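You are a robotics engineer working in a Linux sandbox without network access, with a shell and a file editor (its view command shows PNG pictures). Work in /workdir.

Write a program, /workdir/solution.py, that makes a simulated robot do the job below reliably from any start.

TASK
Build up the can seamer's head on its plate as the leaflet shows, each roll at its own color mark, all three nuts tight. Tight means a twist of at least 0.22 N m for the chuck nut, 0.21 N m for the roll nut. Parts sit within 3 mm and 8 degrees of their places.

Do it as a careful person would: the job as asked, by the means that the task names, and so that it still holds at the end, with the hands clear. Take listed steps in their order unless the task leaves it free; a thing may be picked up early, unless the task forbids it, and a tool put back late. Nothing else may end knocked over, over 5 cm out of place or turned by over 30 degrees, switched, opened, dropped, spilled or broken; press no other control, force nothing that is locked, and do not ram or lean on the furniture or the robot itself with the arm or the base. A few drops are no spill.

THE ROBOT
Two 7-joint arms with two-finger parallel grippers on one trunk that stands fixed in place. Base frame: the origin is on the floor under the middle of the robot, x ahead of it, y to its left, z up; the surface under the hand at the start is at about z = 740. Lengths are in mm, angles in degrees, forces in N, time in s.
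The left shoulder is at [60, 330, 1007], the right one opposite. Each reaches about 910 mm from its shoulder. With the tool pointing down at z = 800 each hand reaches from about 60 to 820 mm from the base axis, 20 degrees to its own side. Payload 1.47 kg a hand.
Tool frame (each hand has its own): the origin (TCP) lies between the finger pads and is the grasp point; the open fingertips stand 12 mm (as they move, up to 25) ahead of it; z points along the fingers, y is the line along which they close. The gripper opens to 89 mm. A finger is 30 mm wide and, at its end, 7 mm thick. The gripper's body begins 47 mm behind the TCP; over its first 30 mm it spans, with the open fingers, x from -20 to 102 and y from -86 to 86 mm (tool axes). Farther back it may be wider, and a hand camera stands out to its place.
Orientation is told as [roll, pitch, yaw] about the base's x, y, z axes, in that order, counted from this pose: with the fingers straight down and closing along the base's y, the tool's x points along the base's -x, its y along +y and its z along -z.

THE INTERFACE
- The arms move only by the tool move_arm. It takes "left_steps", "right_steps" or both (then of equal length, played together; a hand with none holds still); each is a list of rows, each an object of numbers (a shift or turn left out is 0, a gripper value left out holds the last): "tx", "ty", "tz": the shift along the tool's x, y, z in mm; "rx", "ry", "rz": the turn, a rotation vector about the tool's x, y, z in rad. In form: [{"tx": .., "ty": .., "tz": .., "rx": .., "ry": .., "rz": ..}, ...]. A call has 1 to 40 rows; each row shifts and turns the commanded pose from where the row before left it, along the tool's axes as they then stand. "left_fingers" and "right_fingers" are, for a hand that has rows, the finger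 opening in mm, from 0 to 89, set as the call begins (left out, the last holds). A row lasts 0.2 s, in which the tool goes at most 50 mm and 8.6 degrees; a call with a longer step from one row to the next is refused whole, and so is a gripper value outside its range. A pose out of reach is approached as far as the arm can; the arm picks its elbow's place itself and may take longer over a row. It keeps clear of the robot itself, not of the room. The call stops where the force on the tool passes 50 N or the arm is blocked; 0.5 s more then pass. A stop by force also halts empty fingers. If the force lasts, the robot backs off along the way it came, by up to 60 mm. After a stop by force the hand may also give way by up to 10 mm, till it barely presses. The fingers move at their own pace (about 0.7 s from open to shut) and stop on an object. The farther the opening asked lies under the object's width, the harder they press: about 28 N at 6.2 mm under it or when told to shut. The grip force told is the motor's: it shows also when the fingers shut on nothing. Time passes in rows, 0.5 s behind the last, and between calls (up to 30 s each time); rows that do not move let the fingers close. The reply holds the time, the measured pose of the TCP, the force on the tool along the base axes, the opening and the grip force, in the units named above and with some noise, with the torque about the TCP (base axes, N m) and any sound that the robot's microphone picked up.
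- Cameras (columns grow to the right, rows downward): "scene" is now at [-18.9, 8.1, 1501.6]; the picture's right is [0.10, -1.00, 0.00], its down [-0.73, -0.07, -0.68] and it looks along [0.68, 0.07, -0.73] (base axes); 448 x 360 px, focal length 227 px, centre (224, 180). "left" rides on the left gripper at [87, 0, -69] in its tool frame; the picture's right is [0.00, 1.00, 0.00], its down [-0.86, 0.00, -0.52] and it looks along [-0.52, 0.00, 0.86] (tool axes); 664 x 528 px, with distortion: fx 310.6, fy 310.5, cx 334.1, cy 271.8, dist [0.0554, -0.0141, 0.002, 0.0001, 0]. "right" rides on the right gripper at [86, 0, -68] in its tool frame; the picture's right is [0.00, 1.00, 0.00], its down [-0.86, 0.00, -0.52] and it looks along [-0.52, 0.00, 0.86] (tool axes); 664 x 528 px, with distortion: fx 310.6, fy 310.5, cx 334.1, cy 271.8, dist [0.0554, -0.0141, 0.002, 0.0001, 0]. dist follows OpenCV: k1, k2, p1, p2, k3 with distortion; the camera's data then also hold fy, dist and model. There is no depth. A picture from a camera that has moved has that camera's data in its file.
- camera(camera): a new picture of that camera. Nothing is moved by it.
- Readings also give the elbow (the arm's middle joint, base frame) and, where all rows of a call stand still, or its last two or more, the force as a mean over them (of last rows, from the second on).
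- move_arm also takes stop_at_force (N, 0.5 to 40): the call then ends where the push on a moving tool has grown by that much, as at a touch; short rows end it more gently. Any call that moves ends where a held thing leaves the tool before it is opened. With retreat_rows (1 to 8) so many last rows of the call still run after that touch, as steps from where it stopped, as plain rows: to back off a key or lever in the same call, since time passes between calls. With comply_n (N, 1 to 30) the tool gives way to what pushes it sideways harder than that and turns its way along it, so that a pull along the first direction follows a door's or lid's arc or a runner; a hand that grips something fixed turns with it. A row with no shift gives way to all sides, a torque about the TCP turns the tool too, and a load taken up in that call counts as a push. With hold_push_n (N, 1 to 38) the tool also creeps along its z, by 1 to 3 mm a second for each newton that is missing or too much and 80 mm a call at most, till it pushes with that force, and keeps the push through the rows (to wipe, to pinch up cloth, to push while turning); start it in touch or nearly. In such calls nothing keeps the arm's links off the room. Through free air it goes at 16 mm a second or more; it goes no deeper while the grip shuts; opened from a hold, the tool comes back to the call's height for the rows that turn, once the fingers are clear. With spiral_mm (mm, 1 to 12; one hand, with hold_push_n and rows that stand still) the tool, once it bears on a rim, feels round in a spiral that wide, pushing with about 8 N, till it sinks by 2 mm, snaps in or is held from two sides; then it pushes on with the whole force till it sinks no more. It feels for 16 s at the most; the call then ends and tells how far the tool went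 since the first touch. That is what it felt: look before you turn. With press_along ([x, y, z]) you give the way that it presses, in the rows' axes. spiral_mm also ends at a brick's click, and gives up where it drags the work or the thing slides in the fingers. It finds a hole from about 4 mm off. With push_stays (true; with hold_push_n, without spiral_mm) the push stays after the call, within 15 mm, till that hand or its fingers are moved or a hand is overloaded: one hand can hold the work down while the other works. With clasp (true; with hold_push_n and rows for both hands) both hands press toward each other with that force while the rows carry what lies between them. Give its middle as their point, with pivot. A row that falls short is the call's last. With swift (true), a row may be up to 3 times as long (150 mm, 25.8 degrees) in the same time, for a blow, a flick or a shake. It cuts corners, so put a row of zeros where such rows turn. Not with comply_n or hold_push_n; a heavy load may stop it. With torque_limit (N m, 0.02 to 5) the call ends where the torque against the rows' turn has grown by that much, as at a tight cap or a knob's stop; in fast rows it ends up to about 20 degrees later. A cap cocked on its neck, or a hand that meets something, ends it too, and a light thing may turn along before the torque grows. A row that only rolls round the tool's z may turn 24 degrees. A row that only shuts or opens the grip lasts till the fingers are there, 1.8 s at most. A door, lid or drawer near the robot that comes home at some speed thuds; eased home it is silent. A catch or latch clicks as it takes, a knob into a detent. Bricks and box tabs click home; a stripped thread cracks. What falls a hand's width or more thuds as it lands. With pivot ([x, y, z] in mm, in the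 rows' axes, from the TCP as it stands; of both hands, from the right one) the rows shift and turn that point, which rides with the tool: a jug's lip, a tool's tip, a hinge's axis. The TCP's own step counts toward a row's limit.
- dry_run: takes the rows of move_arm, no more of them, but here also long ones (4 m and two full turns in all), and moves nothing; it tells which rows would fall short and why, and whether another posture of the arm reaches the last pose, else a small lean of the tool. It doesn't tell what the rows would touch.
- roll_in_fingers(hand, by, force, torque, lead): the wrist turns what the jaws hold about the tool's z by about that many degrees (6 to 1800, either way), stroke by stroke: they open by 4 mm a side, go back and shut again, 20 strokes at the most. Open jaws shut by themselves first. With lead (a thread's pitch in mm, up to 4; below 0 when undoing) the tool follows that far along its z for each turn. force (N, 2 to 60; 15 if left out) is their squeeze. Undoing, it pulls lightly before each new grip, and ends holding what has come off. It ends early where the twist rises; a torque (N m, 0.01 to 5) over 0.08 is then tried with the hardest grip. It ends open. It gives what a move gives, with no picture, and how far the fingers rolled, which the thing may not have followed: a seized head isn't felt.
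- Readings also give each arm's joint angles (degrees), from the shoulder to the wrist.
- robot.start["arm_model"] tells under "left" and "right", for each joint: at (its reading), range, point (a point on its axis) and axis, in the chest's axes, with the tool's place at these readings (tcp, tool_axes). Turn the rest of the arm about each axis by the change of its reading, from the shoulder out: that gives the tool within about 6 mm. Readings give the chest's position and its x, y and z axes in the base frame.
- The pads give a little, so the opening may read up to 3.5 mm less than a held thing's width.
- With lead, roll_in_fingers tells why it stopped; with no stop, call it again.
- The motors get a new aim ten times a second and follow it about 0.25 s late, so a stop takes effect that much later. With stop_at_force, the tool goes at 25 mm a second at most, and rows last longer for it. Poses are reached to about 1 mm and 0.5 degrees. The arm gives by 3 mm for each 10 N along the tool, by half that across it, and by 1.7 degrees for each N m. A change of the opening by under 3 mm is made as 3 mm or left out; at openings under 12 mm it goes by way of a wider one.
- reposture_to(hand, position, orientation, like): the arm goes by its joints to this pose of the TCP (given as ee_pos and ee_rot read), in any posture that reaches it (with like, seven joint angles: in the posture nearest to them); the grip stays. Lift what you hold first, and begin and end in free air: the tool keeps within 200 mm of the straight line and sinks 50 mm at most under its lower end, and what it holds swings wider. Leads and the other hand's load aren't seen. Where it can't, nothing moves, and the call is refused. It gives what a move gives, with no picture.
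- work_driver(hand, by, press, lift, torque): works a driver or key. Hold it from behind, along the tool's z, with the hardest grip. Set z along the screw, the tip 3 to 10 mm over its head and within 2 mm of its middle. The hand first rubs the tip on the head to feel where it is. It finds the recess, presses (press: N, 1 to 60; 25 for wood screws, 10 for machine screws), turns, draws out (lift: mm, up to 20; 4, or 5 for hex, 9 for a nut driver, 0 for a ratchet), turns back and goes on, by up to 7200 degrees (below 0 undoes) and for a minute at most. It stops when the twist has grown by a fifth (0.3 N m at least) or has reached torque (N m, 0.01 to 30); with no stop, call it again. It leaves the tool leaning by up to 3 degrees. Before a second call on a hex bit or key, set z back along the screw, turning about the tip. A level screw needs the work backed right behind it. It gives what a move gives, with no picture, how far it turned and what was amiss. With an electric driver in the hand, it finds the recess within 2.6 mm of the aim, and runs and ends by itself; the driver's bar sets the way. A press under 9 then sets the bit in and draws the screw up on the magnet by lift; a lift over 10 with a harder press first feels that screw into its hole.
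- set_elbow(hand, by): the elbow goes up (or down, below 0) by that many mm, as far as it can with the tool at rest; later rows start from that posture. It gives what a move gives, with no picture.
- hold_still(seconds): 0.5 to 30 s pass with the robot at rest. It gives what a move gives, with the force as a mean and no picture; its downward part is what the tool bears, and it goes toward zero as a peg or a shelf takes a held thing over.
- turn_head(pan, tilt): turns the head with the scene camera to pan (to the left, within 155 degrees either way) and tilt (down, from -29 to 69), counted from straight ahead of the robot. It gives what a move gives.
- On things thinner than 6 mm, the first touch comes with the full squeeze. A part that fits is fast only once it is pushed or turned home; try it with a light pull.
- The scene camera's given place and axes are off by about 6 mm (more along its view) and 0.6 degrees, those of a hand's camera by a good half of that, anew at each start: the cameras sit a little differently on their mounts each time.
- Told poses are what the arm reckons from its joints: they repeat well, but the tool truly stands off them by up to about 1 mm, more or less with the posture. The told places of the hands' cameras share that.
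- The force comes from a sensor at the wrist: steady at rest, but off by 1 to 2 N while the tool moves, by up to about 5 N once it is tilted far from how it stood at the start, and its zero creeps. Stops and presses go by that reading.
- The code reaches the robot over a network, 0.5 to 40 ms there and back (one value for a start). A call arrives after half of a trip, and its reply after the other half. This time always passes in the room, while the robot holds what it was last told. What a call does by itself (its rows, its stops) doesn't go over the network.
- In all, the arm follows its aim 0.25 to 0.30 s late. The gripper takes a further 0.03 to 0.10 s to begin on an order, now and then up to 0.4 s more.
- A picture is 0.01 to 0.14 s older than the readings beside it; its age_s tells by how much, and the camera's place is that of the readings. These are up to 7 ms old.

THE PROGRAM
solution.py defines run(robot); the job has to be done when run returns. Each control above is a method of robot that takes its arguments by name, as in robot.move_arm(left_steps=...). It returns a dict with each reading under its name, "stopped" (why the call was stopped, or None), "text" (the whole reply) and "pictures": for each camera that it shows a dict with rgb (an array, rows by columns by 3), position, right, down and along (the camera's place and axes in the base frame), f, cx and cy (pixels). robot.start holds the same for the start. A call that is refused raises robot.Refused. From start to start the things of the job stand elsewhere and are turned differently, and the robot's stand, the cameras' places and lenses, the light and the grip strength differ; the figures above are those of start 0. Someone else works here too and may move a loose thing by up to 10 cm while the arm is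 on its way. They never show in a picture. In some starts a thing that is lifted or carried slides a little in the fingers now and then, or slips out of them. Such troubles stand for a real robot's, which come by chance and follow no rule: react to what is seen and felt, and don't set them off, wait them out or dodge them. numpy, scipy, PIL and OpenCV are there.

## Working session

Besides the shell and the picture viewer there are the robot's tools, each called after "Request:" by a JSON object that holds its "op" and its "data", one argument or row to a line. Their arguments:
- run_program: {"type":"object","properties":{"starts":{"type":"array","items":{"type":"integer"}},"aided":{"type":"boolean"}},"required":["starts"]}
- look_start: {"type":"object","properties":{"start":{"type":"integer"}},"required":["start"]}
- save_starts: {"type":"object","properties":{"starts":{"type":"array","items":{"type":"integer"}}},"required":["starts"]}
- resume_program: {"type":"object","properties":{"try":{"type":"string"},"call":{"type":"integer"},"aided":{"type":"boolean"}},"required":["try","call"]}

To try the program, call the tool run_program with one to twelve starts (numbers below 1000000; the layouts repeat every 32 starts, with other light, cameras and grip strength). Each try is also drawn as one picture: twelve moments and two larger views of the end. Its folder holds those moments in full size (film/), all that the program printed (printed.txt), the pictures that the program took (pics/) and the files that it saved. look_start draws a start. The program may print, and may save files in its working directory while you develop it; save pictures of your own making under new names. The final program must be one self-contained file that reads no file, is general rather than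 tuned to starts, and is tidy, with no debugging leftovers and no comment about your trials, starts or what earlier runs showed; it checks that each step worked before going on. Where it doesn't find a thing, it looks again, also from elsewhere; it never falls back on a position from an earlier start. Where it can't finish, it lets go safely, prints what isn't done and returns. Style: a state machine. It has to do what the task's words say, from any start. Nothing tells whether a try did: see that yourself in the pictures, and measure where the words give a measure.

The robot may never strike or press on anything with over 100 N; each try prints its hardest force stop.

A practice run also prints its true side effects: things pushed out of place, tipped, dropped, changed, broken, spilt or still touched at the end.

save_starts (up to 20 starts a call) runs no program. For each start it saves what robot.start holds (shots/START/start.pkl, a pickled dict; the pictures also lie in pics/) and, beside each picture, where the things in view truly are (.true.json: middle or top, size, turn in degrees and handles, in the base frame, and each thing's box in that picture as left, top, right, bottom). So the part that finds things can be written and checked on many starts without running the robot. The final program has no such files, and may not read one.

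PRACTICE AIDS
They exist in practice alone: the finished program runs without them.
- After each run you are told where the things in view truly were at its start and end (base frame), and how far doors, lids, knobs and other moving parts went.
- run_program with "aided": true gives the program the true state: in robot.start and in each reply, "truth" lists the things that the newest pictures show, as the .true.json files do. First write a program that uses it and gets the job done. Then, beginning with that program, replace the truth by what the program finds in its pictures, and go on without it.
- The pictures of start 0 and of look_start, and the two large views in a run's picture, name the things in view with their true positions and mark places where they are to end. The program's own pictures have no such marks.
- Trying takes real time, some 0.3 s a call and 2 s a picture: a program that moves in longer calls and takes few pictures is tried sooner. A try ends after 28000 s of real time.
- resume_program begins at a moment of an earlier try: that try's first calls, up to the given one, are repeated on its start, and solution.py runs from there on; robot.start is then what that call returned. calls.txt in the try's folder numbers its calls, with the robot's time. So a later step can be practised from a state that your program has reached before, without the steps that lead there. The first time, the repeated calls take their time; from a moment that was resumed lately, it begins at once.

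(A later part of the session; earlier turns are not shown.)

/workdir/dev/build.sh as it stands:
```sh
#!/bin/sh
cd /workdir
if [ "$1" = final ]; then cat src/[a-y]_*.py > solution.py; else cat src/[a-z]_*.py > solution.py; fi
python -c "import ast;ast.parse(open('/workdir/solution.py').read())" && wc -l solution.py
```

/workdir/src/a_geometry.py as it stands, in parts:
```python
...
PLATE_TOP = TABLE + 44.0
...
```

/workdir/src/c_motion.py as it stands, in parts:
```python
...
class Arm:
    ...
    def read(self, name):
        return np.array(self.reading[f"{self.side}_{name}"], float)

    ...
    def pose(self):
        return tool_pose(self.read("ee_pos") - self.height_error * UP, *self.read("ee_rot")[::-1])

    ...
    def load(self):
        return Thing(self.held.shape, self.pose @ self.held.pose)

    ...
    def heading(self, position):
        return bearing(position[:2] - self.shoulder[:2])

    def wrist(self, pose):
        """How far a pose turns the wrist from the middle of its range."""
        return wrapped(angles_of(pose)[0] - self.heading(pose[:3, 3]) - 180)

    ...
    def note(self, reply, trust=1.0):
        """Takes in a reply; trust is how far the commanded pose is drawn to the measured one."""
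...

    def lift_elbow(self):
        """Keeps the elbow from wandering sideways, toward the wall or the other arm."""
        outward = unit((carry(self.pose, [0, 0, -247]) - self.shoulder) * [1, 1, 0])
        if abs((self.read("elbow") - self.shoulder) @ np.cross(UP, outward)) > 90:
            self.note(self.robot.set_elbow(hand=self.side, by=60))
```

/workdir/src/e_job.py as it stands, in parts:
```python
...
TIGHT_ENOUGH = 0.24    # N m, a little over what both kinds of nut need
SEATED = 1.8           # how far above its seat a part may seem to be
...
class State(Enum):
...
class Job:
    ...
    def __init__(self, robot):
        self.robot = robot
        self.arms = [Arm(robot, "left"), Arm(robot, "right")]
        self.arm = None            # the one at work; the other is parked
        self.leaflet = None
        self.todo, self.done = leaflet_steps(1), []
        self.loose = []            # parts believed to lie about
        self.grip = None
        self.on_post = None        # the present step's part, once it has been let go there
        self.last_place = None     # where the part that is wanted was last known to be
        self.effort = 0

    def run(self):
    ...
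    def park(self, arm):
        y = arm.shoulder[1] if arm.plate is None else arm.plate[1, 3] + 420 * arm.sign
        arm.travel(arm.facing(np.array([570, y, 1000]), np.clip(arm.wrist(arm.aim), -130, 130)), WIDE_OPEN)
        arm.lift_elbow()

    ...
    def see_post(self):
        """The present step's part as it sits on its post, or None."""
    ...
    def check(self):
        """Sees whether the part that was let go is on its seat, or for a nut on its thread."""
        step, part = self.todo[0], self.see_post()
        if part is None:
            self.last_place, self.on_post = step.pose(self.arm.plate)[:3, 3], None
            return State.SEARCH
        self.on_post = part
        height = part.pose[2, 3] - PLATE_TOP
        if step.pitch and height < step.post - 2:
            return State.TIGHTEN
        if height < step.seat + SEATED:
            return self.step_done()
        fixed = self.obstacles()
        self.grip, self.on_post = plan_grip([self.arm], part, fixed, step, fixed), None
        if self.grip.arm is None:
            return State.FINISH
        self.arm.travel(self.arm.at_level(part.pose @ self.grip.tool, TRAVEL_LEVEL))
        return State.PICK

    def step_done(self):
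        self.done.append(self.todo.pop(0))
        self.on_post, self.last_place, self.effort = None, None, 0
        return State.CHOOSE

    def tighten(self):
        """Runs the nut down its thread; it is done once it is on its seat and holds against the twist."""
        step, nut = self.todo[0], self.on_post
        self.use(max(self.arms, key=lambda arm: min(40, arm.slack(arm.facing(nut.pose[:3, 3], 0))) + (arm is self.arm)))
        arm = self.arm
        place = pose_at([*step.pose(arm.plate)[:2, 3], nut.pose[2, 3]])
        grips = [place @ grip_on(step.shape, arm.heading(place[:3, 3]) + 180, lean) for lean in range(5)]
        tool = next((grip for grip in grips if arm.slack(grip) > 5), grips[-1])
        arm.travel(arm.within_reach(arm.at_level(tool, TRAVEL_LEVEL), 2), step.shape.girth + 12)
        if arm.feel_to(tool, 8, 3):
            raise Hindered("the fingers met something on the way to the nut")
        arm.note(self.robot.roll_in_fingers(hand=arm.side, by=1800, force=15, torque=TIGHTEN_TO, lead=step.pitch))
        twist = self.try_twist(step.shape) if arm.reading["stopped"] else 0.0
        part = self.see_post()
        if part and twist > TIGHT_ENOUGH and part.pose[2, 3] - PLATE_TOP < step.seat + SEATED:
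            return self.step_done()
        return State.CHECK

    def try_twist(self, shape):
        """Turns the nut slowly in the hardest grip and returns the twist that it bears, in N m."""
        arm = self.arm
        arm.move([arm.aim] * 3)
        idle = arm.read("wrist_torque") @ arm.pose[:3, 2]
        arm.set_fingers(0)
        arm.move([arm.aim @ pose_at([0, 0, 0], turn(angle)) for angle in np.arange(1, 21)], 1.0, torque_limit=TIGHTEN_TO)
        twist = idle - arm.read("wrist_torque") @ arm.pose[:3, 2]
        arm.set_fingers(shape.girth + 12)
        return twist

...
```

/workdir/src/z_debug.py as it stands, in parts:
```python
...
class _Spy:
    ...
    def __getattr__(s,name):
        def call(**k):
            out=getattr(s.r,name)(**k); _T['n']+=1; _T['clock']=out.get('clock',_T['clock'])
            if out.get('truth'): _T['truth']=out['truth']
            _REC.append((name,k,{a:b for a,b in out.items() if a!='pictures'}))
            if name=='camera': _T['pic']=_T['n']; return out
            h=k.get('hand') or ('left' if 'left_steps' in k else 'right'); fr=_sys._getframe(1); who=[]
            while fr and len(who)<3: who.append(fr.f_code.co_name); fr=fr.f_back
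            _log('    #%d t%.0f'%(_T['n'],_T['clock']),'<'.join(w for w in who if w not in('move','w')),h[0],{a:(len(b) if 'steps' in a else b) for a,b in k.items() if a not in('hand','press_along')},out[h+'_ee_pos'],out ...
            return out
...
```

```bash
cd /workdir; python3 - <<'E'
import pickle,numpy as np
np.set_printoptions(precision=2,suppress=True,linewidth=200)
s=pickle.load(open('shots/0/start.pkl','rb'))
for h in('left','right'):
    m=s['arm_model'][h]
    print(h,m.keys() if isinstance(m,dict) else type(m))
    for k,v in m.items():
        if isinstance(v,list) and isinstance(v[0],dict):
            for j in v: print('  ',j)
        else: print(k,v)
for st in range(16):
    s=pickle.load(open(f'shots/{st}/start.pkl','rb')); print(st,np.round(s['left_joint angles']),np.round(s['right_joint angles']),np.round(s['right_elbow']))
E
grep -n "joint 1 at" runs/009_start2/debug.txt | head -1 | cut -c150-700; sed -n 14,22p runs/009_start2/debug.txt | cut -c1-240
```

```text
left dict_keys(['at', 'range', 'point', 'axis', 'slides', 'tcp', 'tool_axes'])
at [52.19, -9.46, -22.74, 115.68, -3.85, 73.17, -149.19]
range [[-175.0, 175.0], [-116.0, 118.0], [-175.0, 175.0], [-3.0, 181.0], [-175.0, 175.0], [-95.0, 178.0], [-175.0, 175.0]]
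point [[60.0, 330.0, 0.0], [60.0, 330.0, 0.0], [30.5, 368.0, 289.0], [75.8, 342.7, 297.0], [379.1, 167.7, 271.3], [379.1, 167.7, 271.3], [444.3, 128.8, 174.2]]
axis [[0.0, 0.0, -1.0], [0.7901, 0.613, 0.0], [0.1007, -0.1298, -0.9864], [0.4949, 0.8666, -0.0635], [-0.8215, 0.4905, 0.2909], [0.5128, 0.8585, 0.0007], [0.0008, -0.0013, 1.0]]
slides [False, False, False, False, False, False, False]
tcp [444.2, 129.0, 24.4]
tool_axes [[-1.0, 0.0007, 0.0008], [0.0007, 1.0, 0.0013], [-0.0008, 0.0013, -1.0]]
right dict_keys(['at', 'range', 'point', 'axis', 'slides', 'tcp', 'tool_axes'])
at [77.19, -37.92, -42.18, 117.72, -24.44, 92.06, -139.32]
range [[-175.0, 175.0], [-116.0, 118.0], [-175.0, 175.0], [-3.0, 181.0], [-175.0, 175.0], [-95.0, 178.0], [-175.0, 175.0]]
point [[60.0, -330.0, 0.0], [60.0, -330.0, 0.0], [20.1, -505.6, 231.2], [61.3, -483.5, 255.1], [339.7, -286.2, 338.0], [339.7, -286.2, 338.0], [397.4, -236.7, 241.0]]
axis [[0.0, 0.0, 1.0], [-0.9751, 0.2218, 0.0], [-0.1363, -0.5992, 0.7889], [-0.6051, 0.6809, 0.4126], [0.7578, 0.6515, 0.0362], [-0.6519, 0.7583, -0.001], [0.0009, -0.0005, -1.0]]
slides [False, False, False, False, False, False, False]
tcp [397.6, -236.8, 91.2]
tool_axes [[-1.0, -0.0001, -0.0009], [-0.0001, 1.0, -0.0005], [0.0009, -0.0005, -1.0]]
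0 [  52.  -10.  -23.  116.   -4.   73. -149.] [  77.  -38.  -42.  118.  -24.   92. -139.] [  61. -483. 1262.]
1 [  36.  -27.  -17.  129.   -8.   77. -157.] [  83.  -22.  -50.  119.  -17.   77. -141.] [  90. -412. 1291.]
2 [-13.   8. -28.  99.   4.  74. 138.] [  79.  -36.  -48.  127.  -26.   80. -138.] [  69. -480. 1264.]
3 [  47.  -13.   -8.  115.   -2.   78. -140.] [  78.  -38.  -42.  116.  -24.   93. -139.] [  62. -481. 1263.]
4 [  62.  -32.  -24.  120.  -12.   89. -138.] [  55.  -19.  -17.  110.   -5.   88. -140.] [  46. -377. 1301.]
5 [  34.  -10.    5.  109.    1.   81. -141.] [  78.  -37.  -42.  116.  -24.   93. -140.] [  63. -480. 1264.]
6 [  26.    6.   13.   99.   -1.   74. -141.] [-70. -21.  41. 106.  14.  90. 149.] [  68. -253. 1294.]
7 [  86.  -35.  -48.  115.  -25.   90. -136.] [  48.  -17.  -10.  116.   -3.   80. -141.] [  43. -363. 1302.]
8 [  49.  -14.  -10.  108.   -2.   86. -141.] [ 103.  -29.  -85.  104.  -30.   80. -156.] [ 142. -452. 1266.]
9 [  54.  -22.  -17.  112.   -6.   89. -141.] [  60.  -29.  -22.  119.  -10.   88. -140.] [  26. -426. 1287.]
10 [  38.  -23.  -16.  127.   -7.   75. -156.] [  84.  -25.  -49.  114.  -19.   83. -140.] [  90. -426. 1287.]
11 [  64.  -32.  -25.  118.  -13.   92. -138.] [  58.  -23.  -20.  114.   -8.   88. -140.] [  38. -399. 1296.]
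12 [  61.  -27.  -23.  120.  -10.   85. -139.] [  85.  -23.  -50.  115.  -18.   81. -140.] [  94. -418. 1290.]
13 [  61.  -30.  -23.  117.  -11.   91. -139.] [  80.  -33.  -47.  122.  -24.   82. -138.] [  76. -463. 1273.]
14 [  82.  -17.  -48.  112.  -13.   80. -143.] [  71.  -50.  -39.  127.  -28.   95. -139.] [  27. -527. 1228.]
15 [  42.  -14.   -4.  117.   -1.   77. -142.] [  78.  -36.  -44.  122.  -24.   86. -139.] [  65. -477. 1266.]
0.04, 0.0] J [175, -67, -93, 68, -73, 94, -107]  {'right hand out of reach, approached as far as the arm can': 'row 2 (row 2: joint 1 at its end (1 is at the shoulder); short by 1.0 mm and 3.0 degrees)'}
    #20 t46 glide<travel l {'left_steps': 9, 'left_fingers': 89.0} [489.7, 321.1, 999.9] [0.1, 0.0, -51.2] w 88.8 F [0.2, -0.2, 0.1] T [0.03, 0.04, -0.01] J [30, -10, -27, 121, -5, 68, 134]  
    #22 t49 glide<travel l {'left_steps': 9, 'left_fingers': 89.0} [570.5, 480.2, 999.7] [-0.3, 0.0, -34.0] w 88.8 F [0.0, -0.3, 0.2] T [0.04, 0.0, 0.0] J [19, 14, -40, 98, 10, 72, 123]  
    #23 t53 glide<travel r {'right_steps': 15, 'right_fingers': 89.0} [515.5, 30.7, 1010.4] [-0.2, -20.3, 3.5] w 88.8 F [-0.3, 0.2, -0.2] T [-0.03, -0.06, -0.01] J [160, -23, -108, 103, -42, 61, -117]  
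    #25 t55 glide<travel r {'right_steps': 8, 'right_fingers': 89.0} [605.7, 37.7, 946.3] [0.2, -6.3, -6.1] w 88.8 F [-0.3, 0.2, -0.1] T [-0.03, -0.06, 0.0] J [175, -67, -92, 68, -74, 94, -110]  
    #27 t56 glide<travel r {'right_steps': 15, 'right_fingers': 89.0} [606.7, 35.6, 946.2] [0.1, -6.3, -9.6] w 88.8 F [-0.3, 0.3, 0.1] T [-0.05, -0.04, 0.0] J [175, -67, -93, 68, -73, 94, -107]  {'right hand out of reach, approached as far 
  !! Hindered the arm fell short
  cal left herr 0.49 [-4.39 -3.67 -6.78 -0.28 -0.09 -0.08] (array([640.88,  60.26]), np.float64(0.04))
  cal right herr 0.00 [0. 0. 0. 0. 0. 0.] False
  loose 0 []
```

```bash
cd /workdir; python3 - <<'E'
p='src/c_motion.py'; s=open(p).read()
a=s.index('    def lift_elbow(self):')
s=s[:a]+'''    def set_posture(self):
        """Brings the elbow up and the upper arm to lean forward, far from the ends of the shoulder's joints."""
        _, lean, twist = self.read("joint angles")[:3]
        if lean < 0 or abs(twist) > 45:
            like = [-self.sign * self.heading(self.pose[:3, 3]), 15, 0, 95, 0, 70, self.sign * self.wrist(self.pose)]
            self.note(self.robot.reposture_to(hand=self.side, position=self.read("ee_pos").tolist(),
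                                              orientation=self.read("ee_rot").tolist(), like=[float(a) for a in like]))
'''
open(p,'w').write(s)
p='src/e_job.py'; s=open(p).read()
s=s.replace("arm.lift_elbow()","arm.set_posture()").replace("np.array([570, y, 1000])","np.array([590, y, 1000])")
s=s.replace("""        if step.pitch and height < step.post - 2:
            return State.TIGHTEN
        if height < step.seat + SEATED:
            return self.step_done()
""","""        if height < step.seat + SEATED and (self.twist > TIGHT_ENOUGH or not step.pitch):
            return self.step_done()
        if step.pitch and height < step.post - 2:
            return State.TIGHTEN
""")
s=s.replace("self.on_post, self.last_place, self.effort = None, None, 0","self.on_post, self.last_place, self.twist, self.effort = None, None, 0.0, 0")
s=s.replace("""        twist = self.try_twist(step.shape) if arm.reading["stopped"] else 0.0
        part = self.see_post()
        if part and twist > TIGHT_ENOUGH and part.pose[2, 3] - PLATE_TOP < step.seat + SEATED:
            return self.step_done()
""","""        self.twist = self.try_twist(step.shape) if arm.reading["stopped"] else 0.0
""")
s=s.replace("twist = idle - arm.read(\"wrist_torque\") @ arm.pose[:3, 2]","twist = arm.read(\"wrist_torque\") @ arm.pose[:3, 2] - idle")
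s=s.replace("        self.effort = 0\n","        self.twist = 0.0           # that the present nut was last felt to bear\n        self.effort = 0\n",1)
open(p,'w').write(s)
p='src/z_debug.py'; s=open(p).read()
s=s.replace("and 'allow a turn' not in a","and 'allow a turn' not in a and 'stopped in' not in a")
open(p,'w').write(s)
E
dev/build.sh
cat > dev/show.sh <<'E'
#!/bin/sh
# compact log
sed 's/ J \[[^]]*\]//; s/_steps//; s/_fingers/_f/; s/stop_at_force/saf/' $1/debug.txt | cut -c1-${2:-220}
E
chmod +x dev/show.sh
```

```text
1374 solution.py
```

Request:
{"op": "run_program", "data": {
  "starts": [1,2],
  "aided": true
}}

```text
start 1: the program ran to its end; ended at 868 s after 305 calls; force stops 0; side effects: head roll a is still touched; head collar a is still touched; picture: runs/010_start1/film.png
truly, at the start (base frame, mm): chuck spacer middle [747.0, 196.0, 749.0], turned 15.0 degrees; seaming chuck middle [577.0, -225.0, 748.0], turned 137.0 degrees; roll arm middle [552.0, -8.0, 770.0], turned 83.0 degrees; bronze bushing middle [759.0, 350.0, 751.0], turned -111.0 degrees; gold seaming roll middle [788.0, -156.0, 748.0], turned 96.0 degrees; thrust collar middle [623.0, 326.0, 744.0], turned 132.0 degrees; roll arm middle [548.0, 104.0, 770.0], turned 29.0 degrees; bronze bushing middle [790.0, -91.0, 751.0], turned -144.0 degrees; blue seaming roll middle [837.0, 317.0, 748.0], turned 164.0 degrees; thrust collar middle [694.0, -63.0, 744.0], turned 172.0 degrees; chuck nut middle [688.0, -150.0, 748.0], turned 169.0 degrees; roll nut middle [594.0, 442.0, 747.0], turned 145.0 degrees; roll nut middle [546.0, -136.0, 747.0], turned 176.0 degrees
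truly, at the end (base frame, mm): seaming chuck middle [690.0, 60.0, 811.0], turned -180.0 degrees; roll arm middle [690.0, 2.0, 814.0], turned -90.0 degrees; bronze bushing middle [691.0, 117.0, 809.0], turned -116.0 degrees; gold seaming roll middle [691.0, 116.0, 811.0], turned 96.0 degrees; thrust collar middle [691.0, 117.0, 825.0], turned 125.0 degrees; roll arm middle [691.0, 117.0, 814.0], turned -90.0 degrees; bronze bushing middle [689.0, 2.0, 809.0], turned -94.0 degrees; blue seaming roll middle [689.0, 2.0, 811.0], turned 124.0 degrees; thrust collar middle [694.0, -63.0, 744.0], turned 172.0 degrees; chuck nut middle [690.0, 60.0, 828.0], turned 161.0 degrees; roll nut middle [594.0, 442.0, 747.0], turned 145.0 degrees; roll nut middle [546.0, -136.0, 747.0], turned 176.0 degrees; leaflet middle [953.0, 14.0, 873.0], turned -90.0 degrees
SET_DOWN: the arm fell short
RECOVER: the arm fell short
SET_DOWN: the arm fell short
RECOVER: the arm fell short
SET_DOWN: the arm fell short
RECOVER: the arm fell short
SET_DOWN: the arm fell short
RECOVER: the arm fell short
SET_DOWN: the arm fell short
RECOVER: the arm fell short
SET_DOWN: the arm fell short
RECOVER: the arm fell short
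SET_DOWN: the arm fell short
RECOVER: the arm fell short
SET_DOWN: the arm fell short
RECOVER: the arm fell short
SET_DOWN: the arm fell short
RECOVER: the arm fell short
SET_DOWN: the arm fell short
RECOVER: the arm fell short
SET_DOWN: the arm fell short
RECOVER: the arm fell short
SET_DOWN: the arm fell short
RECOVER: the arm fell short
SET_DOWN: the arm fell short
RECOVER: the arm fell short
SET_DOWN: the arm fell short
RECOVER: the arm fell short
FINISH: the arm fell short
Not done: the thrust collar
Not done: the thrust collar
Not done: the roll nut, screwed on tight
Not done: the roll nut, screwed on tight
calls 305 t 867.5

start 2: the program ran to its end; ended at 528 s after 159 calls; force stops 0; side effects: none; picture: runs/010_start2/film.png
truly, at the start (base frame, mm): chuck spacer middle [514.0, -2.0, 749.0], turned 65.0 degrees; seaming chuck middle [442.0, 144.0, 748.0], turned 143.0 degrees; roll arm middle [708.0, 204.0, 770.0], turned -81.0 degrees; bronze bushing middle [608.0, 211.0, 751.0], turned -74.0 degrees; gold seaming roll middle [648.0, -78.0, 748.0], turned -165.0 degrees; thrust collar middle [639.0, 347.0, 744.0], turned -134.0 degrees; roll arm middle [751.0, -12.0, 770.0], turned 114.0 degrees; bronze bushing middle [729.0, 106.0, 751.0], turned 40.0 degrees; blue seaming roll middle [791.0, 314.0, 748.0], turned -85.0 degrees; thrust collar middle [593.0, -152.0, 744.0], turned 22.0 degrees; chuck nut middle [668.0, -205.0, 748.0], turned 162.0 degrees; roll nut middle [677.0, 267.0, 747.0], turned -83.0 degrees; roll nut middle [582.0, -366.0, 747.0], turned -75.0 degrees
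truly, at the end (base frame, mm): chuck spacer middle [640.0, 60.0, 793.0], turned 75.0 degrees; seaming chuck middle [640.0, 59.0, 811.0], turned -180.0 degrees; roll arm middle [640.0, 118.0, 814.0], turned -90.0 degrees; gold seaming roll middle [648.0, -78.0, 748.0], turned -165.0 degrees; roll arm middle [751.0, -12.0, 770.0], turned 114.0 degrees; bronze bushing middle [729.0, 106.0, 751.0], turned 40.0 degrees; blue seaming roll middle [791.0, 314.0, 748.0], turned -85.0 degrees; thrust collar middle [593.0, -152.0, 744.0], turned 22.0 degrees; chuck nut middle [640.0, 60.0, 828.0], turned 167.0 degrees; roll nut middle [677.0, 267.0, 747.0], turned -83.0 degrees; roll nut middle [582.0, -366.0, 747.0], turned -75.0 degrees
Not done: the roll arm
Not done: the bushing
Not done: the bushing
Not done: the gold roll
Not done: the blue roll
Not done: the thrust collar
Not done: the thrust collar
Not done: the roll nut, screwed on tight
Not done: the roll nut, screwed on tight
calls 159 t 527.7
```

```bash
cd /workdir; dev/show.sh runs/010_start1 200 | sed -n '/^CHOOSE roll arm/,$p' | grep -v -E 'glide|set_fingers<(see_post|let_go)' | head -135
```

```text
CHOOSE roll arm #107 t382
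  grip left roll arm [548.82 105.7  740.  ] cost 1 [-151.55    0.      0.  ] True
APPROACH roll arm #107 t382
  seen #109 [('roll arm', 548, 104, 740, 0.89), ('roll nut', 545, -138, 740, 0.7)]
PICK roll arm #109 t386
    #111 t393 feel_to<pick l {'left': 14, 'saf': 8} [547.3, 103.2, 782.4] [0.0, 0.1, -151.6] w 23.5 F [-0.5, -0.8, 0.6] T [0.12, -0.07, 0.01]  
    #112 t394 set_f<pick l {'left': 1, 'left_fingers': 0.0} [547.3, 103.3, 782.4] [0.0, 0.1, -151.6] w 10.0 F [-0.3, -0.7, 0.7] T [0.12, -0.07, -0.01]  
FIT roll arm #113 t396
  held #115 sup 0.79 [ 0.69 -0.05 -0.7 ] [ 0.   -0.    0.13]
  plate sup 0.76 [ 0.26 -0.  ]
    #117 t408 feel_to<descend l {'left': 16, 'saf': 8} [690.5, 119.1, 826.6] [0.1, 0.1, 90.0] w 10.0 F [-1.9, -0.3, 0.5] T [0.12, 0.06, 0.0]  
    #118 t409 set_f<let_go l {'left': 1, 'left_fingers': 17.0} [690.4, 119.1, 825.3] [0.1, 0.1, 90.0] w 17.5 F [-0.5, -0.7, 0.4] T [0.11, -0.07, 0.01]  
CHECK roll arm #118 t409
    #120 t412 set_f<see_post l {'left': 1, 'left_fingers': 89.0} [690.6, 118.7, 881.8] [0.1, 0.1, 90.0] w 88.8 F [-0.4, -0.5, 0.7] T [0.08, -0.06, 0.0]  
  post #121 sup 0.78 [ 0.66 -0.02  0.98]
CHOOSE roll arm #121 t412
  grip left roll arm [551.91  -6.84 740.  ] cost 10 [-97.1  10.    0. ] True
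APPROACH roll arm #121 t412
  seen #123 [('roll arm', 551, -8, 740, 0.89), ('roll nut', 545, -137, 740, 0.76)]
PICK roll arm #123 t423
    #125 t429 feel_to<pick l {'left': 14, 'saf': 8} [551.1, -8.1, 783.5] [-0.2, 10.0, -97.1] w 23.5 F [-0.3, -0.8, 0.7] T [0.1, -0.04, 0.0]  
    #126 t430 set_f<pick l {'left': 1, 'left_fingers': 0.0} [550.8, -8.1, 783.2] [0.2, 10.2, -97.0] w 10.0 F [-0.6, -1.2, 0.4] T [0.16, 0.09, 0.02]  
FIT roll arm #127 t432
  held #129 sup 0.78 [ 0.53 -0.1  -0.7 ] [ 0.    0.   -0.08]
  plate sup 0.79 [0.05 0.17]
    #131 t445 feel_to<descend l {'left': 16, 'saf': 8} [689.9, 1.4, 827.0] [0.1, 10.1, 89.8] w 10.0 F [0.2, 0.0, 2.4] T [0.16, -0.04, 0.01]  
    #132 t447 set_f<let_go l {'left': 1, 'left_fingers': 17.0} [689.7, 1.3, 827.2] [0.2, 10.1, 89.8] w 17.5 F [-0.1, -1.0, -0.1] T [0.14, -0.02, 0.01]  
CHECK roll arm #132 t447
    #134 t451 set_f<see_post l {'left': 1, 'left_fingers': 89.0} [688.8, 1.0, 882.9] [0.2, 10.1, 89.8] w 88.5 F [-0.8, -0.9, -0.1] T [0.13, -0.11, 0.02]  
  post #135 sup 0.81 [-0.23 -0.23  0.5 ]
CHOOSE bushing #135 t451
  grip left bushing [759.67 351.57 740.  ] cost 7 [180.   5.   0.] True
APPROACH bushing #135 t451
  seen #137 [('thrust collar', 621, 326, 740, 0.91), ('bushing', 758, 350, 740, 0.8), ('blue roll', 837, 318, 740, 0.79), ('roll nut', 592, 443, 740, 0.67)]
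PICK bushing #137 t457
    #139 t464 feel_to<pick l {'left': 17, 'saf': 8} [758.9, 349.6, 771.7] [-0.2, 5.1, 179.9] w 32.5 F [-0.1, -1.1, 0.2] T [0.15, -0.01, 0.02]  
    #140 t464 set_f<pick l {'left': 1, 'left_fingers': 0.0} [758.9, 349.6, 771.8] [-0.2, 5.1, 179.9] w 17.5 F [-0.5, -0.7, 0.6] T [0.09, -0.06, 0.02]  
FIT bushing #141 t467
  held #143 sup 0.81 [ 1.24 -0.05 -2.01] [-0.   -0.54 -0.  ]
  plate sup 0.75 [-0.5  -0.17]
    #145 t479 feel_to<descend l {'left': 27, 'saf': 8} [689.5, 117.3, 829.8] [-0.1, 5.8, 169.7] w 17.5 F [-2.1, -0.6, 4.5] T [0.2, -0.01, 0.03]  
    #146 t486 press_down<lower l {'left': 3, 'hold_push_n': 12, 'spiral_mm': 3} [691.0, 117.1, 829.2] [0.0, 5.3, 169.5] w 17.5 F [-1.3, -1.0, 1.5] T [0.16, -0.08, 0.02] stopped in row 3 (left hand): i
    #147 t487 feel_to<descend l {'left': 2, 'saf': 8} [691.1, 117.1, 829.2] [0.0, 5.3, 169.5] w 17.5 F [-5.9, 0.0, 5.8] T [0.17, -0.08, 0.03]  
    #148 t489 set_f<let_go l {'left': 1, 'left_fingers': 25.0} [691.0, 117.1, 829.3] [0.0, 5.3, 169.5] w 24.8 F [-0.8, -0.8, 0.5] T [0.12, -0.11, 0.02]  
CHECK bushing #148 t489
    #150 t492 set_f<see_post l {'left': 1, 'left_fingers': 89.0} [691.8, 117.0, 881.8] [0.0, 5.3, 169.5] w 88.5 F [-0.3, -0.7, 0.1] T [0.1, -0.06, 0.01]  
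  post #151 sup 0.70 [ 0.04 -0.17 -0.71]
CHOOSE bushing #151 t492
  grip right bushing [789.37 -91.06 740.  ] cost 46 [-160.   20.    0.] False
APPROACH bushing #151 t492
  seen #154 [('thrust collar', 693, -63, 740, 0.93), ('bushing', 789, -91, 740, 0.77)]
PICK bushing #154 t501
    #156 t508 feel_to<pick r {'right': 17, 'saf': 8} [788.3, -90.8, 775.1] [-0.1, 20.0, -159.9] w 31.5 F [0.3, 0.0, 0.0] T [0.04, 0.03, 0.03]  
    #157 t509 set_f<pick r {'right': 1, 'right_fingers': 0.0} [788.3, -90.9, 775.1] [-0.1, 20.0, -159.9] w 17.2 F [0.1, -0.2, 0.0] T [0.06, 0.03, 0.04]  
SET_DOWN bushing #158 t511
  held #160 sup 0.82 [ 1.74 -0.17 -2.05] [-0.03 -0.59 -0.  ]
  seen #160 [('thrust collar', 694, -64, 740, 0.89), ('roll nut', 545, -136, 740, 0.81)]
    #162 t521 feel_to<set_down r {'right': 14, 'saf': 6} [538.6, -20.9, 779.2] [0.0, 20.6, -150.0] w 17.2 F [0.1, 0.1, -0.4] T [0.02, 0.02, 0.02]  
    #163 t523 feel_to<set_down r {'right': 11, 'saf': 4} [538.6, -20.2, 775.4] [0.0, 20.6, -150.0] w 17.2 F [0.4, -0.2, 0.0] T [0.07, 0.03, 0.04] stopped in row 7 (right hand): TOUCH 
    #164 t524 set_f<let_go r {'right': 1, 'right_fingers': 32.0} [538.5, -20.3, 775.3] [0.0, 20.6, -150.0] w 31.5 F [0.1, -0.3, -0.1] T [0.08, 0.02, 0.04]  
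CHOOSE bushing #165 t526
  grip left bushing [540.26 -19.05 740.  ] cost 8 [139.86   5.     0.  ] True
APPROACH bushing #165 t526
  seen #168 [('bushing', 539, -20, 740, 0.81), ('roll nut', 545, -136, 740, 0.74)]
PICK bushing #168 t537
    #170 t543 feel_to<pick l {'left': 17, 'saf': 8} [539.8, -20.3, 771.9] [-0.1, 4.8, 139.5] w 32.5 F [-0.2, -1.0, 0.3] T [0.14, -0.04, 0.02]  
    #171 t544 set_f<pick l {'left': 1, 'left_fingers': 0.0} [539.6, -20.1, 771.8] [0.1, 5.2, 139.6] w 18.0 F [-0.5, -1.0, 0.2] T [0.14, -0.09, 0.02]  
FIT bushing #172 t547
  held #174 sup 0.80 [ 1.46 -0.09 -1.7 ] [-0.01 -0.4  -0.  ]
  plate sup 0.64 [-0.23 -0.24]
    #176 t559 feel_to<descend l {'left': 27, 'saf': 8} [688.7, 0.8, 829.6] [-0.1, 5.5, 179.5] w 18.0 F [-1.3, -0.4, 3.2] T [0.12, -0.02, 0.01]  
    #177 t560 set_f<let_go l {'left': 1, 'left_fingers': 25.0} [688.8, 0.6, 826.8] [0.0, 5.5, 179.5] w 25.2 F [-0.3, -1.6, 1.1] T [0.18, -0.05, 0.03]  
CHECK bushing #177 t560
    #179 t563 set_f<see_post l {'left': 1, 'left_fingers': 89.0} [688.4, 1.1, 883.0] [-0.1, 5.5, 179.5] w 88.8 F [-0.4, -1.2, 0.3] T [0.17, -0.07, 0.02]  
  post #180 sup 0.66 [ 0.   -0.29  1.64]
CHOOSE gold roll #180 t563
  grip right gold roll [ 786.92 -155.8   740.  ] cost 42 [-170.   15.    0.] False
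APPROACH gold roll #180 t563
  seen #183 [('gold roll', 787, -156, 740, 0.8)]
PICK gold roll #183 t572
    #185 t579 feel_to<pick r {'right': 17, 'saf': 8} [788.2, -155.5, 774.2] [-0.2, 15.1, -170.1] w 58.5 F [0.3, 0.5, 0.2] T [-0.04, 0.05, -0.01]  
    #186 t580 set_f<pick r {'right': 1, 'right_fingers': 0.0} [787.9, -155.5, 774.4] [0.3, 15.3, -169.9] w 45.2 F [0.0, 0.6, 2.5] T [-0.06, 0.07, 0.0]  
SET_DOWN gold roll #187 t583
  held #189 sup 0.83 [ 0.9  -0.24 -0.6 ] [0.   1.55 0.  ]
  seen #189 [('thrust collar', 693, -64, 740, 0.9), ('roll nut', 545, -136, 740, 0.79)]
    #191 t593 feel_to<set_down r {'right': 14, 'saf': 6} [521.1, -20.4, 781.1] [0.0, 13.7, -150.0] w 45.2 F [-0.1, 0.2, -1.6] T [0.0, -0.01, 0.0]  
    #192 t595 feel_to<set_down r {'right': 11, 'saf': 4} [521.1, -20.9, 774.9] [0.1, 13.8, -150.0] w 45.2 F [0.2, 0.2, 0.3] T [0.0, -0.03, 0.02] stopped in row 9 (right hand): TOUCH 
    #193 t596 set_f<let_go r {'right': 1, 'right_fingers': 58.8} [521.0, -21.0, 774.9] [0.1, 13.8, -150.0] w 58.5 F [-0.1, 0.2, 0.1] T [0.01, 0.0, 0.01]  
CHOOSE gold roll #194 t599
  grip left gold roll [520.37 -21.11 740.  ] cost 0 [139.96   0.     0.  ] True
APPROACH gold roll #194 t599
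  seen #197 [('gold roll', 520, -22, 740, 0.83), ('roll nut', 545, -136, 740, 0.71)]
PICK gold roll #197 t608
    #199 t614 feel_to<pick l {'left': 17, 'saf': 8} [519.6, -22.4, 772.3] [-0.3, -0.1, 140.3] w 58.8 F [-0.5, -1.0, 0.4] T [0.14, -0.07, 0.0]  
    #200 t616 set_f<pick l {'left': 1, 'left_fingers': 0.0} [519.8, -22.3, 772.6] [-0.2, 0.0, 140.3] w 45.2 F [-0.3, -1.0, 0.3] T [0.14, -0.05, 0.0]  
FIT gold roll #201 t618
  held #203 sup 0.79 [ 1.09 -0.04 -1.25] [-0.03  0.87  0.  ]
  plate sup 0.76 [-0.25  0.06]
    #205 t630 feel_to<descend l {'left': 25, 'saf': 8} [688.9, 118.2, 835.7] [-0.1, -0.8, 120.5] w 45.2 F [-2.1, -0.6, 3.2] T [0.16, -0.07, 0.0]  
    #206 t638 press_down<lower l {'left': 3, 'hold_push_n': 12, 'spiral_mm': 3} [688.7, 115.2, 835.3] [-1.1, -1.2, 121.0] w 44.8 F [0.2, 0.0, 0.4] T [0.11, -0.08, 0.0] stopped in row 3 (left hand): it
    #207 t639 feel_to<descend l {'left': 2, 'saf': 8} [689.0, 115.1, 835.2] [-1.1, -1.2, 121.0] w 44.8 F [-1.9, 1.3, 3.6] T [0.16, 0.05, -0.01]  
    #208 t640 set_f<let_go l {'left': 1, 'left_fingers': 51.8} [689.0, 115.1, 835.2] [-1.2, -1.2, 121.0] w 51.5 F [-0.2, -1.0, 0.4] T [0.14, -0.03, 0.0]  
CHECK gold roll #208 t640
    #210 t644 set_f<see_post l {'left': 1, 'left_fingers': 89.0} [688.6, 114.3, 881.9] [-1.2, -1.2, 121.0] w 88.5 F [-0.6, -0.7, 0.1] T [0.1, -0.1, -0.01]  
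  post #211 sup 0.54 [-0.59 -0.35 -0.77]
CHOOSE blue roll #211 t644
  grip left blue roll [836.53 317.53 740.  ] cost 46 [180.  20.   0.] False
APPROACH blue roll #211 t644
  seen #213 [('blue roll', 837, 317, 740, 0.83)]
PICK blue roll #213 t649
    #215 t655 feel_to<pick l {'left': 17, 'saf': 8} [836.6, 316.3, 775.9] [0.0, 20.0, -179.7] w 58.5 F [-0.4, -0.9, 0.7] T [0.13, -0.03, 0.04]  
    #216 t656 set_f<pick l {'left': 1, 'left_fingers': 0.0} [836.5, 316.5, 775.3] [-0.1, 20.0, -179.7] w 44.0 F [-0.4, -0.8, 0.5] T [0.14, -0.02, 0.04]  
SET_DOWN blue roll #217 t659
  held #219 sup 0.81 [ 1.1  -0.06 -0.96] [-0.02 -2.89  0.  ]
  seen #219 [('thrust collar', 623, 326, 740, 0.93), ('roll nut', 593, 442, 740, 0.77)]
    #221 t669 feel_to<set_down l {'left': 14, 'saf': 6} [558.3, 219.1, 778.9] [-0.3, 22.9, 170.1] w 44.0 F [0.1, -1.3, -1.4] T [0.18, 0.03, 0.08]  
    #222 t671 feel_to<set_down l {'left': 11, 'saf': 4} [558.5, 219.9, 776.0] [-0.3, 22.9, 170.2] w 44.0 F [-0.1, -1.0, -0.1] T [0.16, -0.01, 0.06] stopped in row 7 (left hand): TOUCH 
    #223 t672 set_f<let_go l {'left': 1, 'left_fingers': 58.8} [558.5, 219.9, 776.0] [-0.3, 22.9, 170.2] w 58.5 F [-0.2, -1.1, 0.3] T [0.15, -0.01, 0.07]  
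CHOOSE blue roll #224 t674
  grip left blue roll [561.02 219.7  740.  ] cost 6 [169.97   5.     0.  ] True
APPROACH blue roll #224 t674
  seen #226 [('thrust collar', 623, 326, 740, 0.9), ('blue roll', 560, 220, 740, 0.8)]
PICK blue roll #226 t678
    #228 t684 feel_to<pick l {'left': 17, 'saf': 8} [560.9, 219.8, 772.8] [0.1, 5.2, 169.8] w 58.8 F [-0.2, -1.1, 0.4] T [0.17, -0.02, 0.01]  
    #229 t686 set_f<pick l {'left': 1, 'left_fingers': 0.0} [560.9, 219.8, 772.9] [0.1, 5.2, 169.8] w 43.5 F [-0.4, -1.3, 0.4] T [0.21, -0.07, 0.01]  
FIT blue roll #230 t688
  held #232 sup 0.80 [ 1.23 -0.08 -1.24] [-0.01  1.02 -0.  ]
  plate sup 0.75 [0.16 0.37]
    #234 t700 feel_to<descend l {'left': 24, 'saf': 8} [691.6, 0.9, 836.0] [0.3, 4.3, 129.7] w 43.5 F [-1.6, -0.5, 3.8] T [0.16, -0.01, 0.0]  
    #235 t706 press_down<lower l {'left': 3, 'hold_push_n': 12, 'spiral_mm': 3} [688.9, 2.3, 835.6] [0.1, 5.1, 129.5] w 43.5 F [-0.2, -1.3, 1.3] T [0.14, -0.04, 0.0] stopped in row 3 (left hand): it s
    #236 t707 feel_to<descend l {'left': 2, 'saf': 8} [689.2, 2.1, 835.6] [0.1, 5.2, 129.6] w 43.5 F [-1.8, -0.4, 4.8] T [0.17, -0.02, 0.0]  
    #237 t709 set_f<let_go l {'left': 1, 'left_fingers': 51.8} [689.2, 2.1, 835.6] [0.1, 5.1, 129.6] w 51.2 F [-0.3, -1.4, 0.7] T [0.22, -0.04, 0.02]  
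CHECK blue roll #237 t709
    #239 t712 set_f<see_post l {'left': 1, 'left_fingers': 89.0} [689.6, 2.6, 882.1] [0.1, 5.1, 129.6] w 88.8 F [-0.2, -1.1, 0.5] T [0.17, -0.02, 0.01]  
  post #240 sup 0.66 [-0.23  0.29  2.29]
```

```bash
cd /workdir; grep -B1 set_posture runs/010_start2/debug.txt | cut -c1-300 | head -8;  dev/show.sh runs/010_start2 200 | tail -32
```

```text
    #2 t6 glide<travel r {'right_steps': 11, 'right_fingers': 89.0} [590.5, -329.5, 1000.1] [0.0, 0.2, -50.0] w 88.8 F [-0.4, 0.0, 0.1] T [0.01, -0.05, 0.0] J [123, -23, -113, 98, -22, 75, -115]  
    #3 t9 set_posture<park<survey r {'position': [590.5, -329.5, 1000.1], 'orientation': [0.0, 0.2, -50.0], 'like': [0.054001661213418664, 15.0, 0.0, 95.0, 0.0, 70.0, -129.94599833878658]} [590.9, -329.9, 1000.0] [0.0, 0.2, -49.9] w 88.8 F [-0.1, 0.0, -0.1] T [0.0, -0.02, 0.0] J [-1, 11, 1, 98, 0, 7
    #141 t476 glide<rise l {'left': 7} [751.4, -11.1, 884.7] [0.0, 19.8, 134.1] w 88.8 F [0.0, 0.0, -0.1] T [0.03, 0.02, -0.02]  
    #142 t480 glide<travel l {'left': 19, 'left_f': 89.0} [591.1, 480.6, 999.5] [-0.2, 0.2, 176.0] w 88.8 F [0.1, 0.0, 0.1] T [0.01, 0.03, 0.01]  
    #143 t483 glide<travel r {'right': 13, 'right_f': 89.0} [662.6, -53.9, 962.1] [0.1, -0.2, 84.6] w 88.8 F [-0.3, -0.3, 0.2] T [0.06, -0.06, 0.02]  
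  seen #144 [('thrust collar', 639, 350, 740, 0.95), ('roll arm', 752, -12, 740, 0.92), ('blue roll', 793, 315, 740, 0.9), ('thrust collar', 594, -152, 740, 0.89), ('gold roll', 648, -79, 740, 0.84), 
CHOOSE roll arm #144 t483
  grip left roll arm [752.16 -11.61 740.  ] cost 47 [133.98  20.     0.  ] False
APPROACH roll arm #144 t483
    #145 t488 glide<travel r {'right': 13, 'right_f': 89.0} [589.6, -360.2, 1001.6] [0.0, 0.0, 56.6] w 88.8 F [0.1, -0.1, 0.1] T [0.02, 0.02, 0.02]  
    #146 t494 glide<travel l {'left': 24, 'left_f': 89.0} [750.8, -11.2, 841.9] [0.0, 20.2, 134.0] w 88.8 F [0.0, -0.1, 0.1] T [0.06, 0.03, -0.02]  
  seen #147 [('bushing', 728, 107, 740, 0.77)]
CHOOSE roll arm #147 t494
  grip left roll arm [752.16 -11.61 740.  ] cost 47 [133.98  20.     0.  ] False
SEARCH roll arm #147 t494
    #148 t496 glide<rise l {'left': 7} [751.1, -11.1, 885.3] [0.0, 20.2, 134.0] w 88.8 F [0.0, 0.0, -0.1] T [0.04, 0.04, -0.01]  
    #149 t500 glide<travel l {'left': 19, 'left_f': 89.0} [591.0, 480.8, 1000.4] [-0.1, 0.0, 176.0] w 88.8 F [0.1, -0.1, 0.0] T [-0.01, 0.02, 0.01]  
    #150 t503 glide<travel r {'right': 13, 'right_f': 89.0} [661.7, -52.9, 960.6] [0.0, 0.2, 84.5] w 88.8 F [-0.3, -0.2, 0.2] T [0.04, -0.05, 0.02]  
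  seen #151 [('thrust collar', 639, 351, 740, 0.94), ('roll arm', 752, -11, 740, 0.92), ('blue roll', 793, 316, 740, 0.92), ('thrust collar', 594, -152, 740, 0.9), ('gold roll', 648, -78, 740, 0.84), 
CHOOSE roll arm #151 t503
  grip left roll arm [752.45 -11.24 740.  ] cost 48 [133.96  20.     0.  ] False
APPROACH roll arm #151 t503
    #152 t509 glide<travel r {'right': 13, 'right_f': 89.0} [590.5, -360.4, 1001.0] [0.1, -0.1, 56.8] w 88.8 F [-0.2, 0.1, 0.2] T [0.0, -0.04, 0.02]  
    #153 t514 glide<travel l {'left': 24, 'left_f': 89.0} [751.6, -11.3, 841.5] [-0.1, 19.9, 133.7] w 88.8 F [-0.1, 0.3, 0.0] T [0.0, 0.02, -0.02]  
  seen #154 [('bushing', 729, 107, 740, 0.73)]
CHOOSE roll arm #154 t514
  grip left roll arm [752.45 -11.24 740.  ] cost 48 [133.96  20.     0.  ] False
SEARCH roll arm #154 t514
    #155 t516 glide<rise l {'left': 7} [751.7, -10.6, 885.7] [-0.1, 19.9, 133.7] w 88.8 F [-0.3, 0.0, 0.1] T [0.05, 0.0, -0.01]  
    #156 t521 glide<travel l {'left': 19, 'left_f': 89.0} [589.8, 480.9, 999.5] [0.3, 0.1, 176.1] w 88.8 F [-0.2, -0.1, 0.0] T [0.02, -0.03, 0.01]  
    #157 t524 glide<travel r {'right': 13, 'right_f': 89.0} [662.2, -53.4, 960.5] [0.0, 0.2, 84.7] w 88.8 F [0.1, -0.2, 0.4] T [0.04, -0.01, 0.02]  
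  seen #158 [('thrust collar', 639, 349, 740, 0.93), ('roll arm', 752, -12, 740, 0.91), ('blue roll', 792, 315, 740, 0.89), ('thrust collar', 594, -152, 740, 0.88), ('gold roll', 648, -79, 740, 0.85),
FINISH roll arm #158 t524
    #159 t528 glide<travel r {'right': 13, 'right_f': 89.0} [590.4, -360.4, 1001.0] [0.0, -0.2, 56.7] w 88.8 F [-0.1, -0.4, 0.1] T [0.07, -0.02, 0.02]  
```

```bash
cd /workdir; dev/show.sh runs/010_start1 330 | sed -n '/post #240/,$p' | head -42; ls runs/010_start2/pics | grep png | tail -6
```

```text
  post #240 sup 0.66 [-0.23  0.29  2.29]
    #241 t715 glide<travel l {'left': 6} [690.1, 1.1, 881.8] [0.1, 5.2, 120.2] w 88.8 F [-0.3, -1.2, 1.0] T [0.2, -0.03, 0.01]  
PICK blue roll #241 t715
    #242 t717 glide<pick l {'left': 5, 'left_f': 58.8} [689.7, 2.1, 881.8] [0.1, 5.2, 119.7] w 58.8 F [-0.3, -1.0, 0.5] T [0.16, -0.05, 0.01]  
    #243 t720 feel_to<pick l {'left': 12, 'saf': 8} [689.7, 1.5, 837.6] [0.0, 4.7, 119.7] w 58.8 F [0.0, -0.9, 0.6] T [0.14, -0.01, 0.01]  
    #244 t722 set_f<pick l {'left': 1, 'left_fingers': 0.0} [689.7, 1.4, 837.6] [0.0, 4.7, 119.7] w 44.8 F [-0.1, -1.2, 0.8] T [0.18, -0.02, 0.01]  
    #245 t724 glide<rise l {'left': 7} [689.6, 1.2, 888.8] [0.0, 4.7, 119.7] w 44.8 F [-0.4, -1.2, -1.2] T [0.18, -0.07, 0.01]  
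FIT blue roll #245 t724
    #246 t726 glide<travel l {'left': 6} [690.6, 1.5, 889.4] [0.1, 4.7, 129.7] w 44.8 F [-0.2, -0.8, -0.9] T [0.13, -0.03, 0.01]  
  held #247 sup 0.77 [ 0.06 -0.09  0.3 ] [ 0.03  1.03 -0.  ]
  plate sup 0.75 [0.08 0.4 ]
    #248 t729 glide<fit l {'left': 9} [690.4, 0.6, 881.9] [-0.2, 3.8, 129.7] w 44.8 F [-0.1, -1.1, -0.9] T [0.16, -0.02, 0.01]  
    #249 t734 feel_to<descend l {'left': 24, 'saf': 8} [691.3, 0.3, 837.4] [-0.1, 3.9, 129.6] w 44.8 F [-1.9, -0.5, 3.7] T [0.15, -0.05, 0.0]  
    #250 t743 press_down<lower l {'left': 3, 'hold_push_n': 12, 'spiral_mm': 3} [689.7, -0.4, 837.0] [-0.9, 5.0, 130.6] w 44.8 F [-0.6, -0.9, 1.6] T [0.11, -0.01, 0.01] stopped in row 3 (left hand): it sank and bears again, or is held from two sides; the commanded pose is now the measured one {'the left tool went since the first
    #251 t744 feel_to<descend l {'left': 2, 'saf': 8} [689.7, -0.4, 837.0] [-0.9, 5.0, 130.6] w 44.8 F [-1.1, -0.6, 3.6] T [0.18, 0.06, 0.0]  
    #252 t746 set_f<let_go l {'left': 1, 'left_fingers': 51.8} [689.6, -0.4, 836.9] [-0.9, 5.0, 130.6] w 51.2 F [-0.4, -0.9, 0.4] T [0.15, -0.05, 0.01]  
CHECK blue roll #252 t746
    #253 t748 glide<rise l {'left': 7} [690.1, -0.2, 882.0] [-0.9, 5.0, 130.6] w 51.2 F [-0.4, -1.2, 0.5] T [0.18, -0.06, 0.01]  
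    #254 t749 set_f<see_post l {'left': 1, 'left_fingers': 89.0} [690.1, -0.2, 882.1] [-0.9, 5.0, 130.6] w 88.8 F [-0.4, -1.1, 0.3] T [0.16, -0.06, 0.02]  
  post #255 sup 0.48 [-0.23 -0.06  1.42]
CHOOSE thrust collar #255 t749
  grip left thrust collar [622.71 325.77 740.  ] cost 1 [180.   0.   0.] True
APPROACH thrust collar #255 t749
    #256 t756 glide<travel l {'left': 19, 'left_f': 89.0} [622.4, 325.5, 836.7] [0.2, -0.1, 180.0] w 88.8 F [-0.1, -1.3, 0.4] T [0.19, -0.02, 0.0]  
  seen #257 [('thrust collar', 622, 325, 740, 0.92), ('roll nut', 593, 442, 740, 0.75)]
PICK thrust collar #257 t756
    #258 t758 glide<pick l {'left': 5, 'left_f': 40.8} [622.4, 325.5, 836.9] [0.2, -0.1, 180.0] w 41.2 F [0.0, -1.0, 0.6] T [0.15, -0.01, 0.01]  
    #259 t763 feel_to<pick l {'left': 18, 'saf': 8} [622.9, 325.0, 767.3] [-0.4, 0.2, 180.0] w 41.2 F [-0.3, -1.3, 0.6] T [0.2, -0.05, 0.01]  
    #260 t764 set_f<pick l {'left': 1, 'left_fingers': 0.0} [623.0, 325.0, 767.5] [-0.4, 0.3, 180.0] w 26.5 F [-0.3, -1.6, 1.0] T [0.23, -0.05, 0.01]  
    #261 t766 glide<rise l {'left': 10} [622.6, 325.2, 884.2] [-0.3, -0.1, 180.0] w 26.5 F [-0.5, -1.0, 0.7] T [0.15, -0.07, 0.0]  
FIT thrust collar #261 t766
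    #262 t769 glide<travel l {'left': 11} [690.4, 116.6, 883.9] [-0.6, 0.3, 169.8] w 26.5 F [-0.4, -1.0, 0.3] T [0.16, -0.06, 0.0]  
  held #263 sup 0.72 [ 3.28 -0.04 -4.04] [0.02 2.41 0.  ]
  plate sup 0.79 [0.14 0.07]
SET_DOWN thrust collar #263 t769
    #264 t774 glide<set_down l {'left': 8} [692.7, 116.5, 844.8] [-0.3, 0.8, 169.8] w 26.0 F [-10.7, 2.7, 26.3] T [0.19, 0.34, -0.02]  
  !! Hindered the arm fell short
RECOVER thrust collar #264 t774
    #265 t775 glide<rise l {'left': 6} [690.8, 116.9, 861.2] [-0.6, 0.3, 169.8] w 26.0 F [-0.4, -0.8, 0.3] T [0.12, -0.07, 0.0]  
  !! Hindered the arm fell short
RECOVER thrust collar #265 t775
    #266 t777 glide<rise l {'left': 5} [690.8, 116.8, 881.7] [-0.6, 0.3, 169.8] w 26.0 F [-0.7, -1.1, 0.0] T [0.16, -0.1, 0.0]  
172_left.png
176_right.png
180_left.png
184_right.png
187_left.png
192_right.png
```

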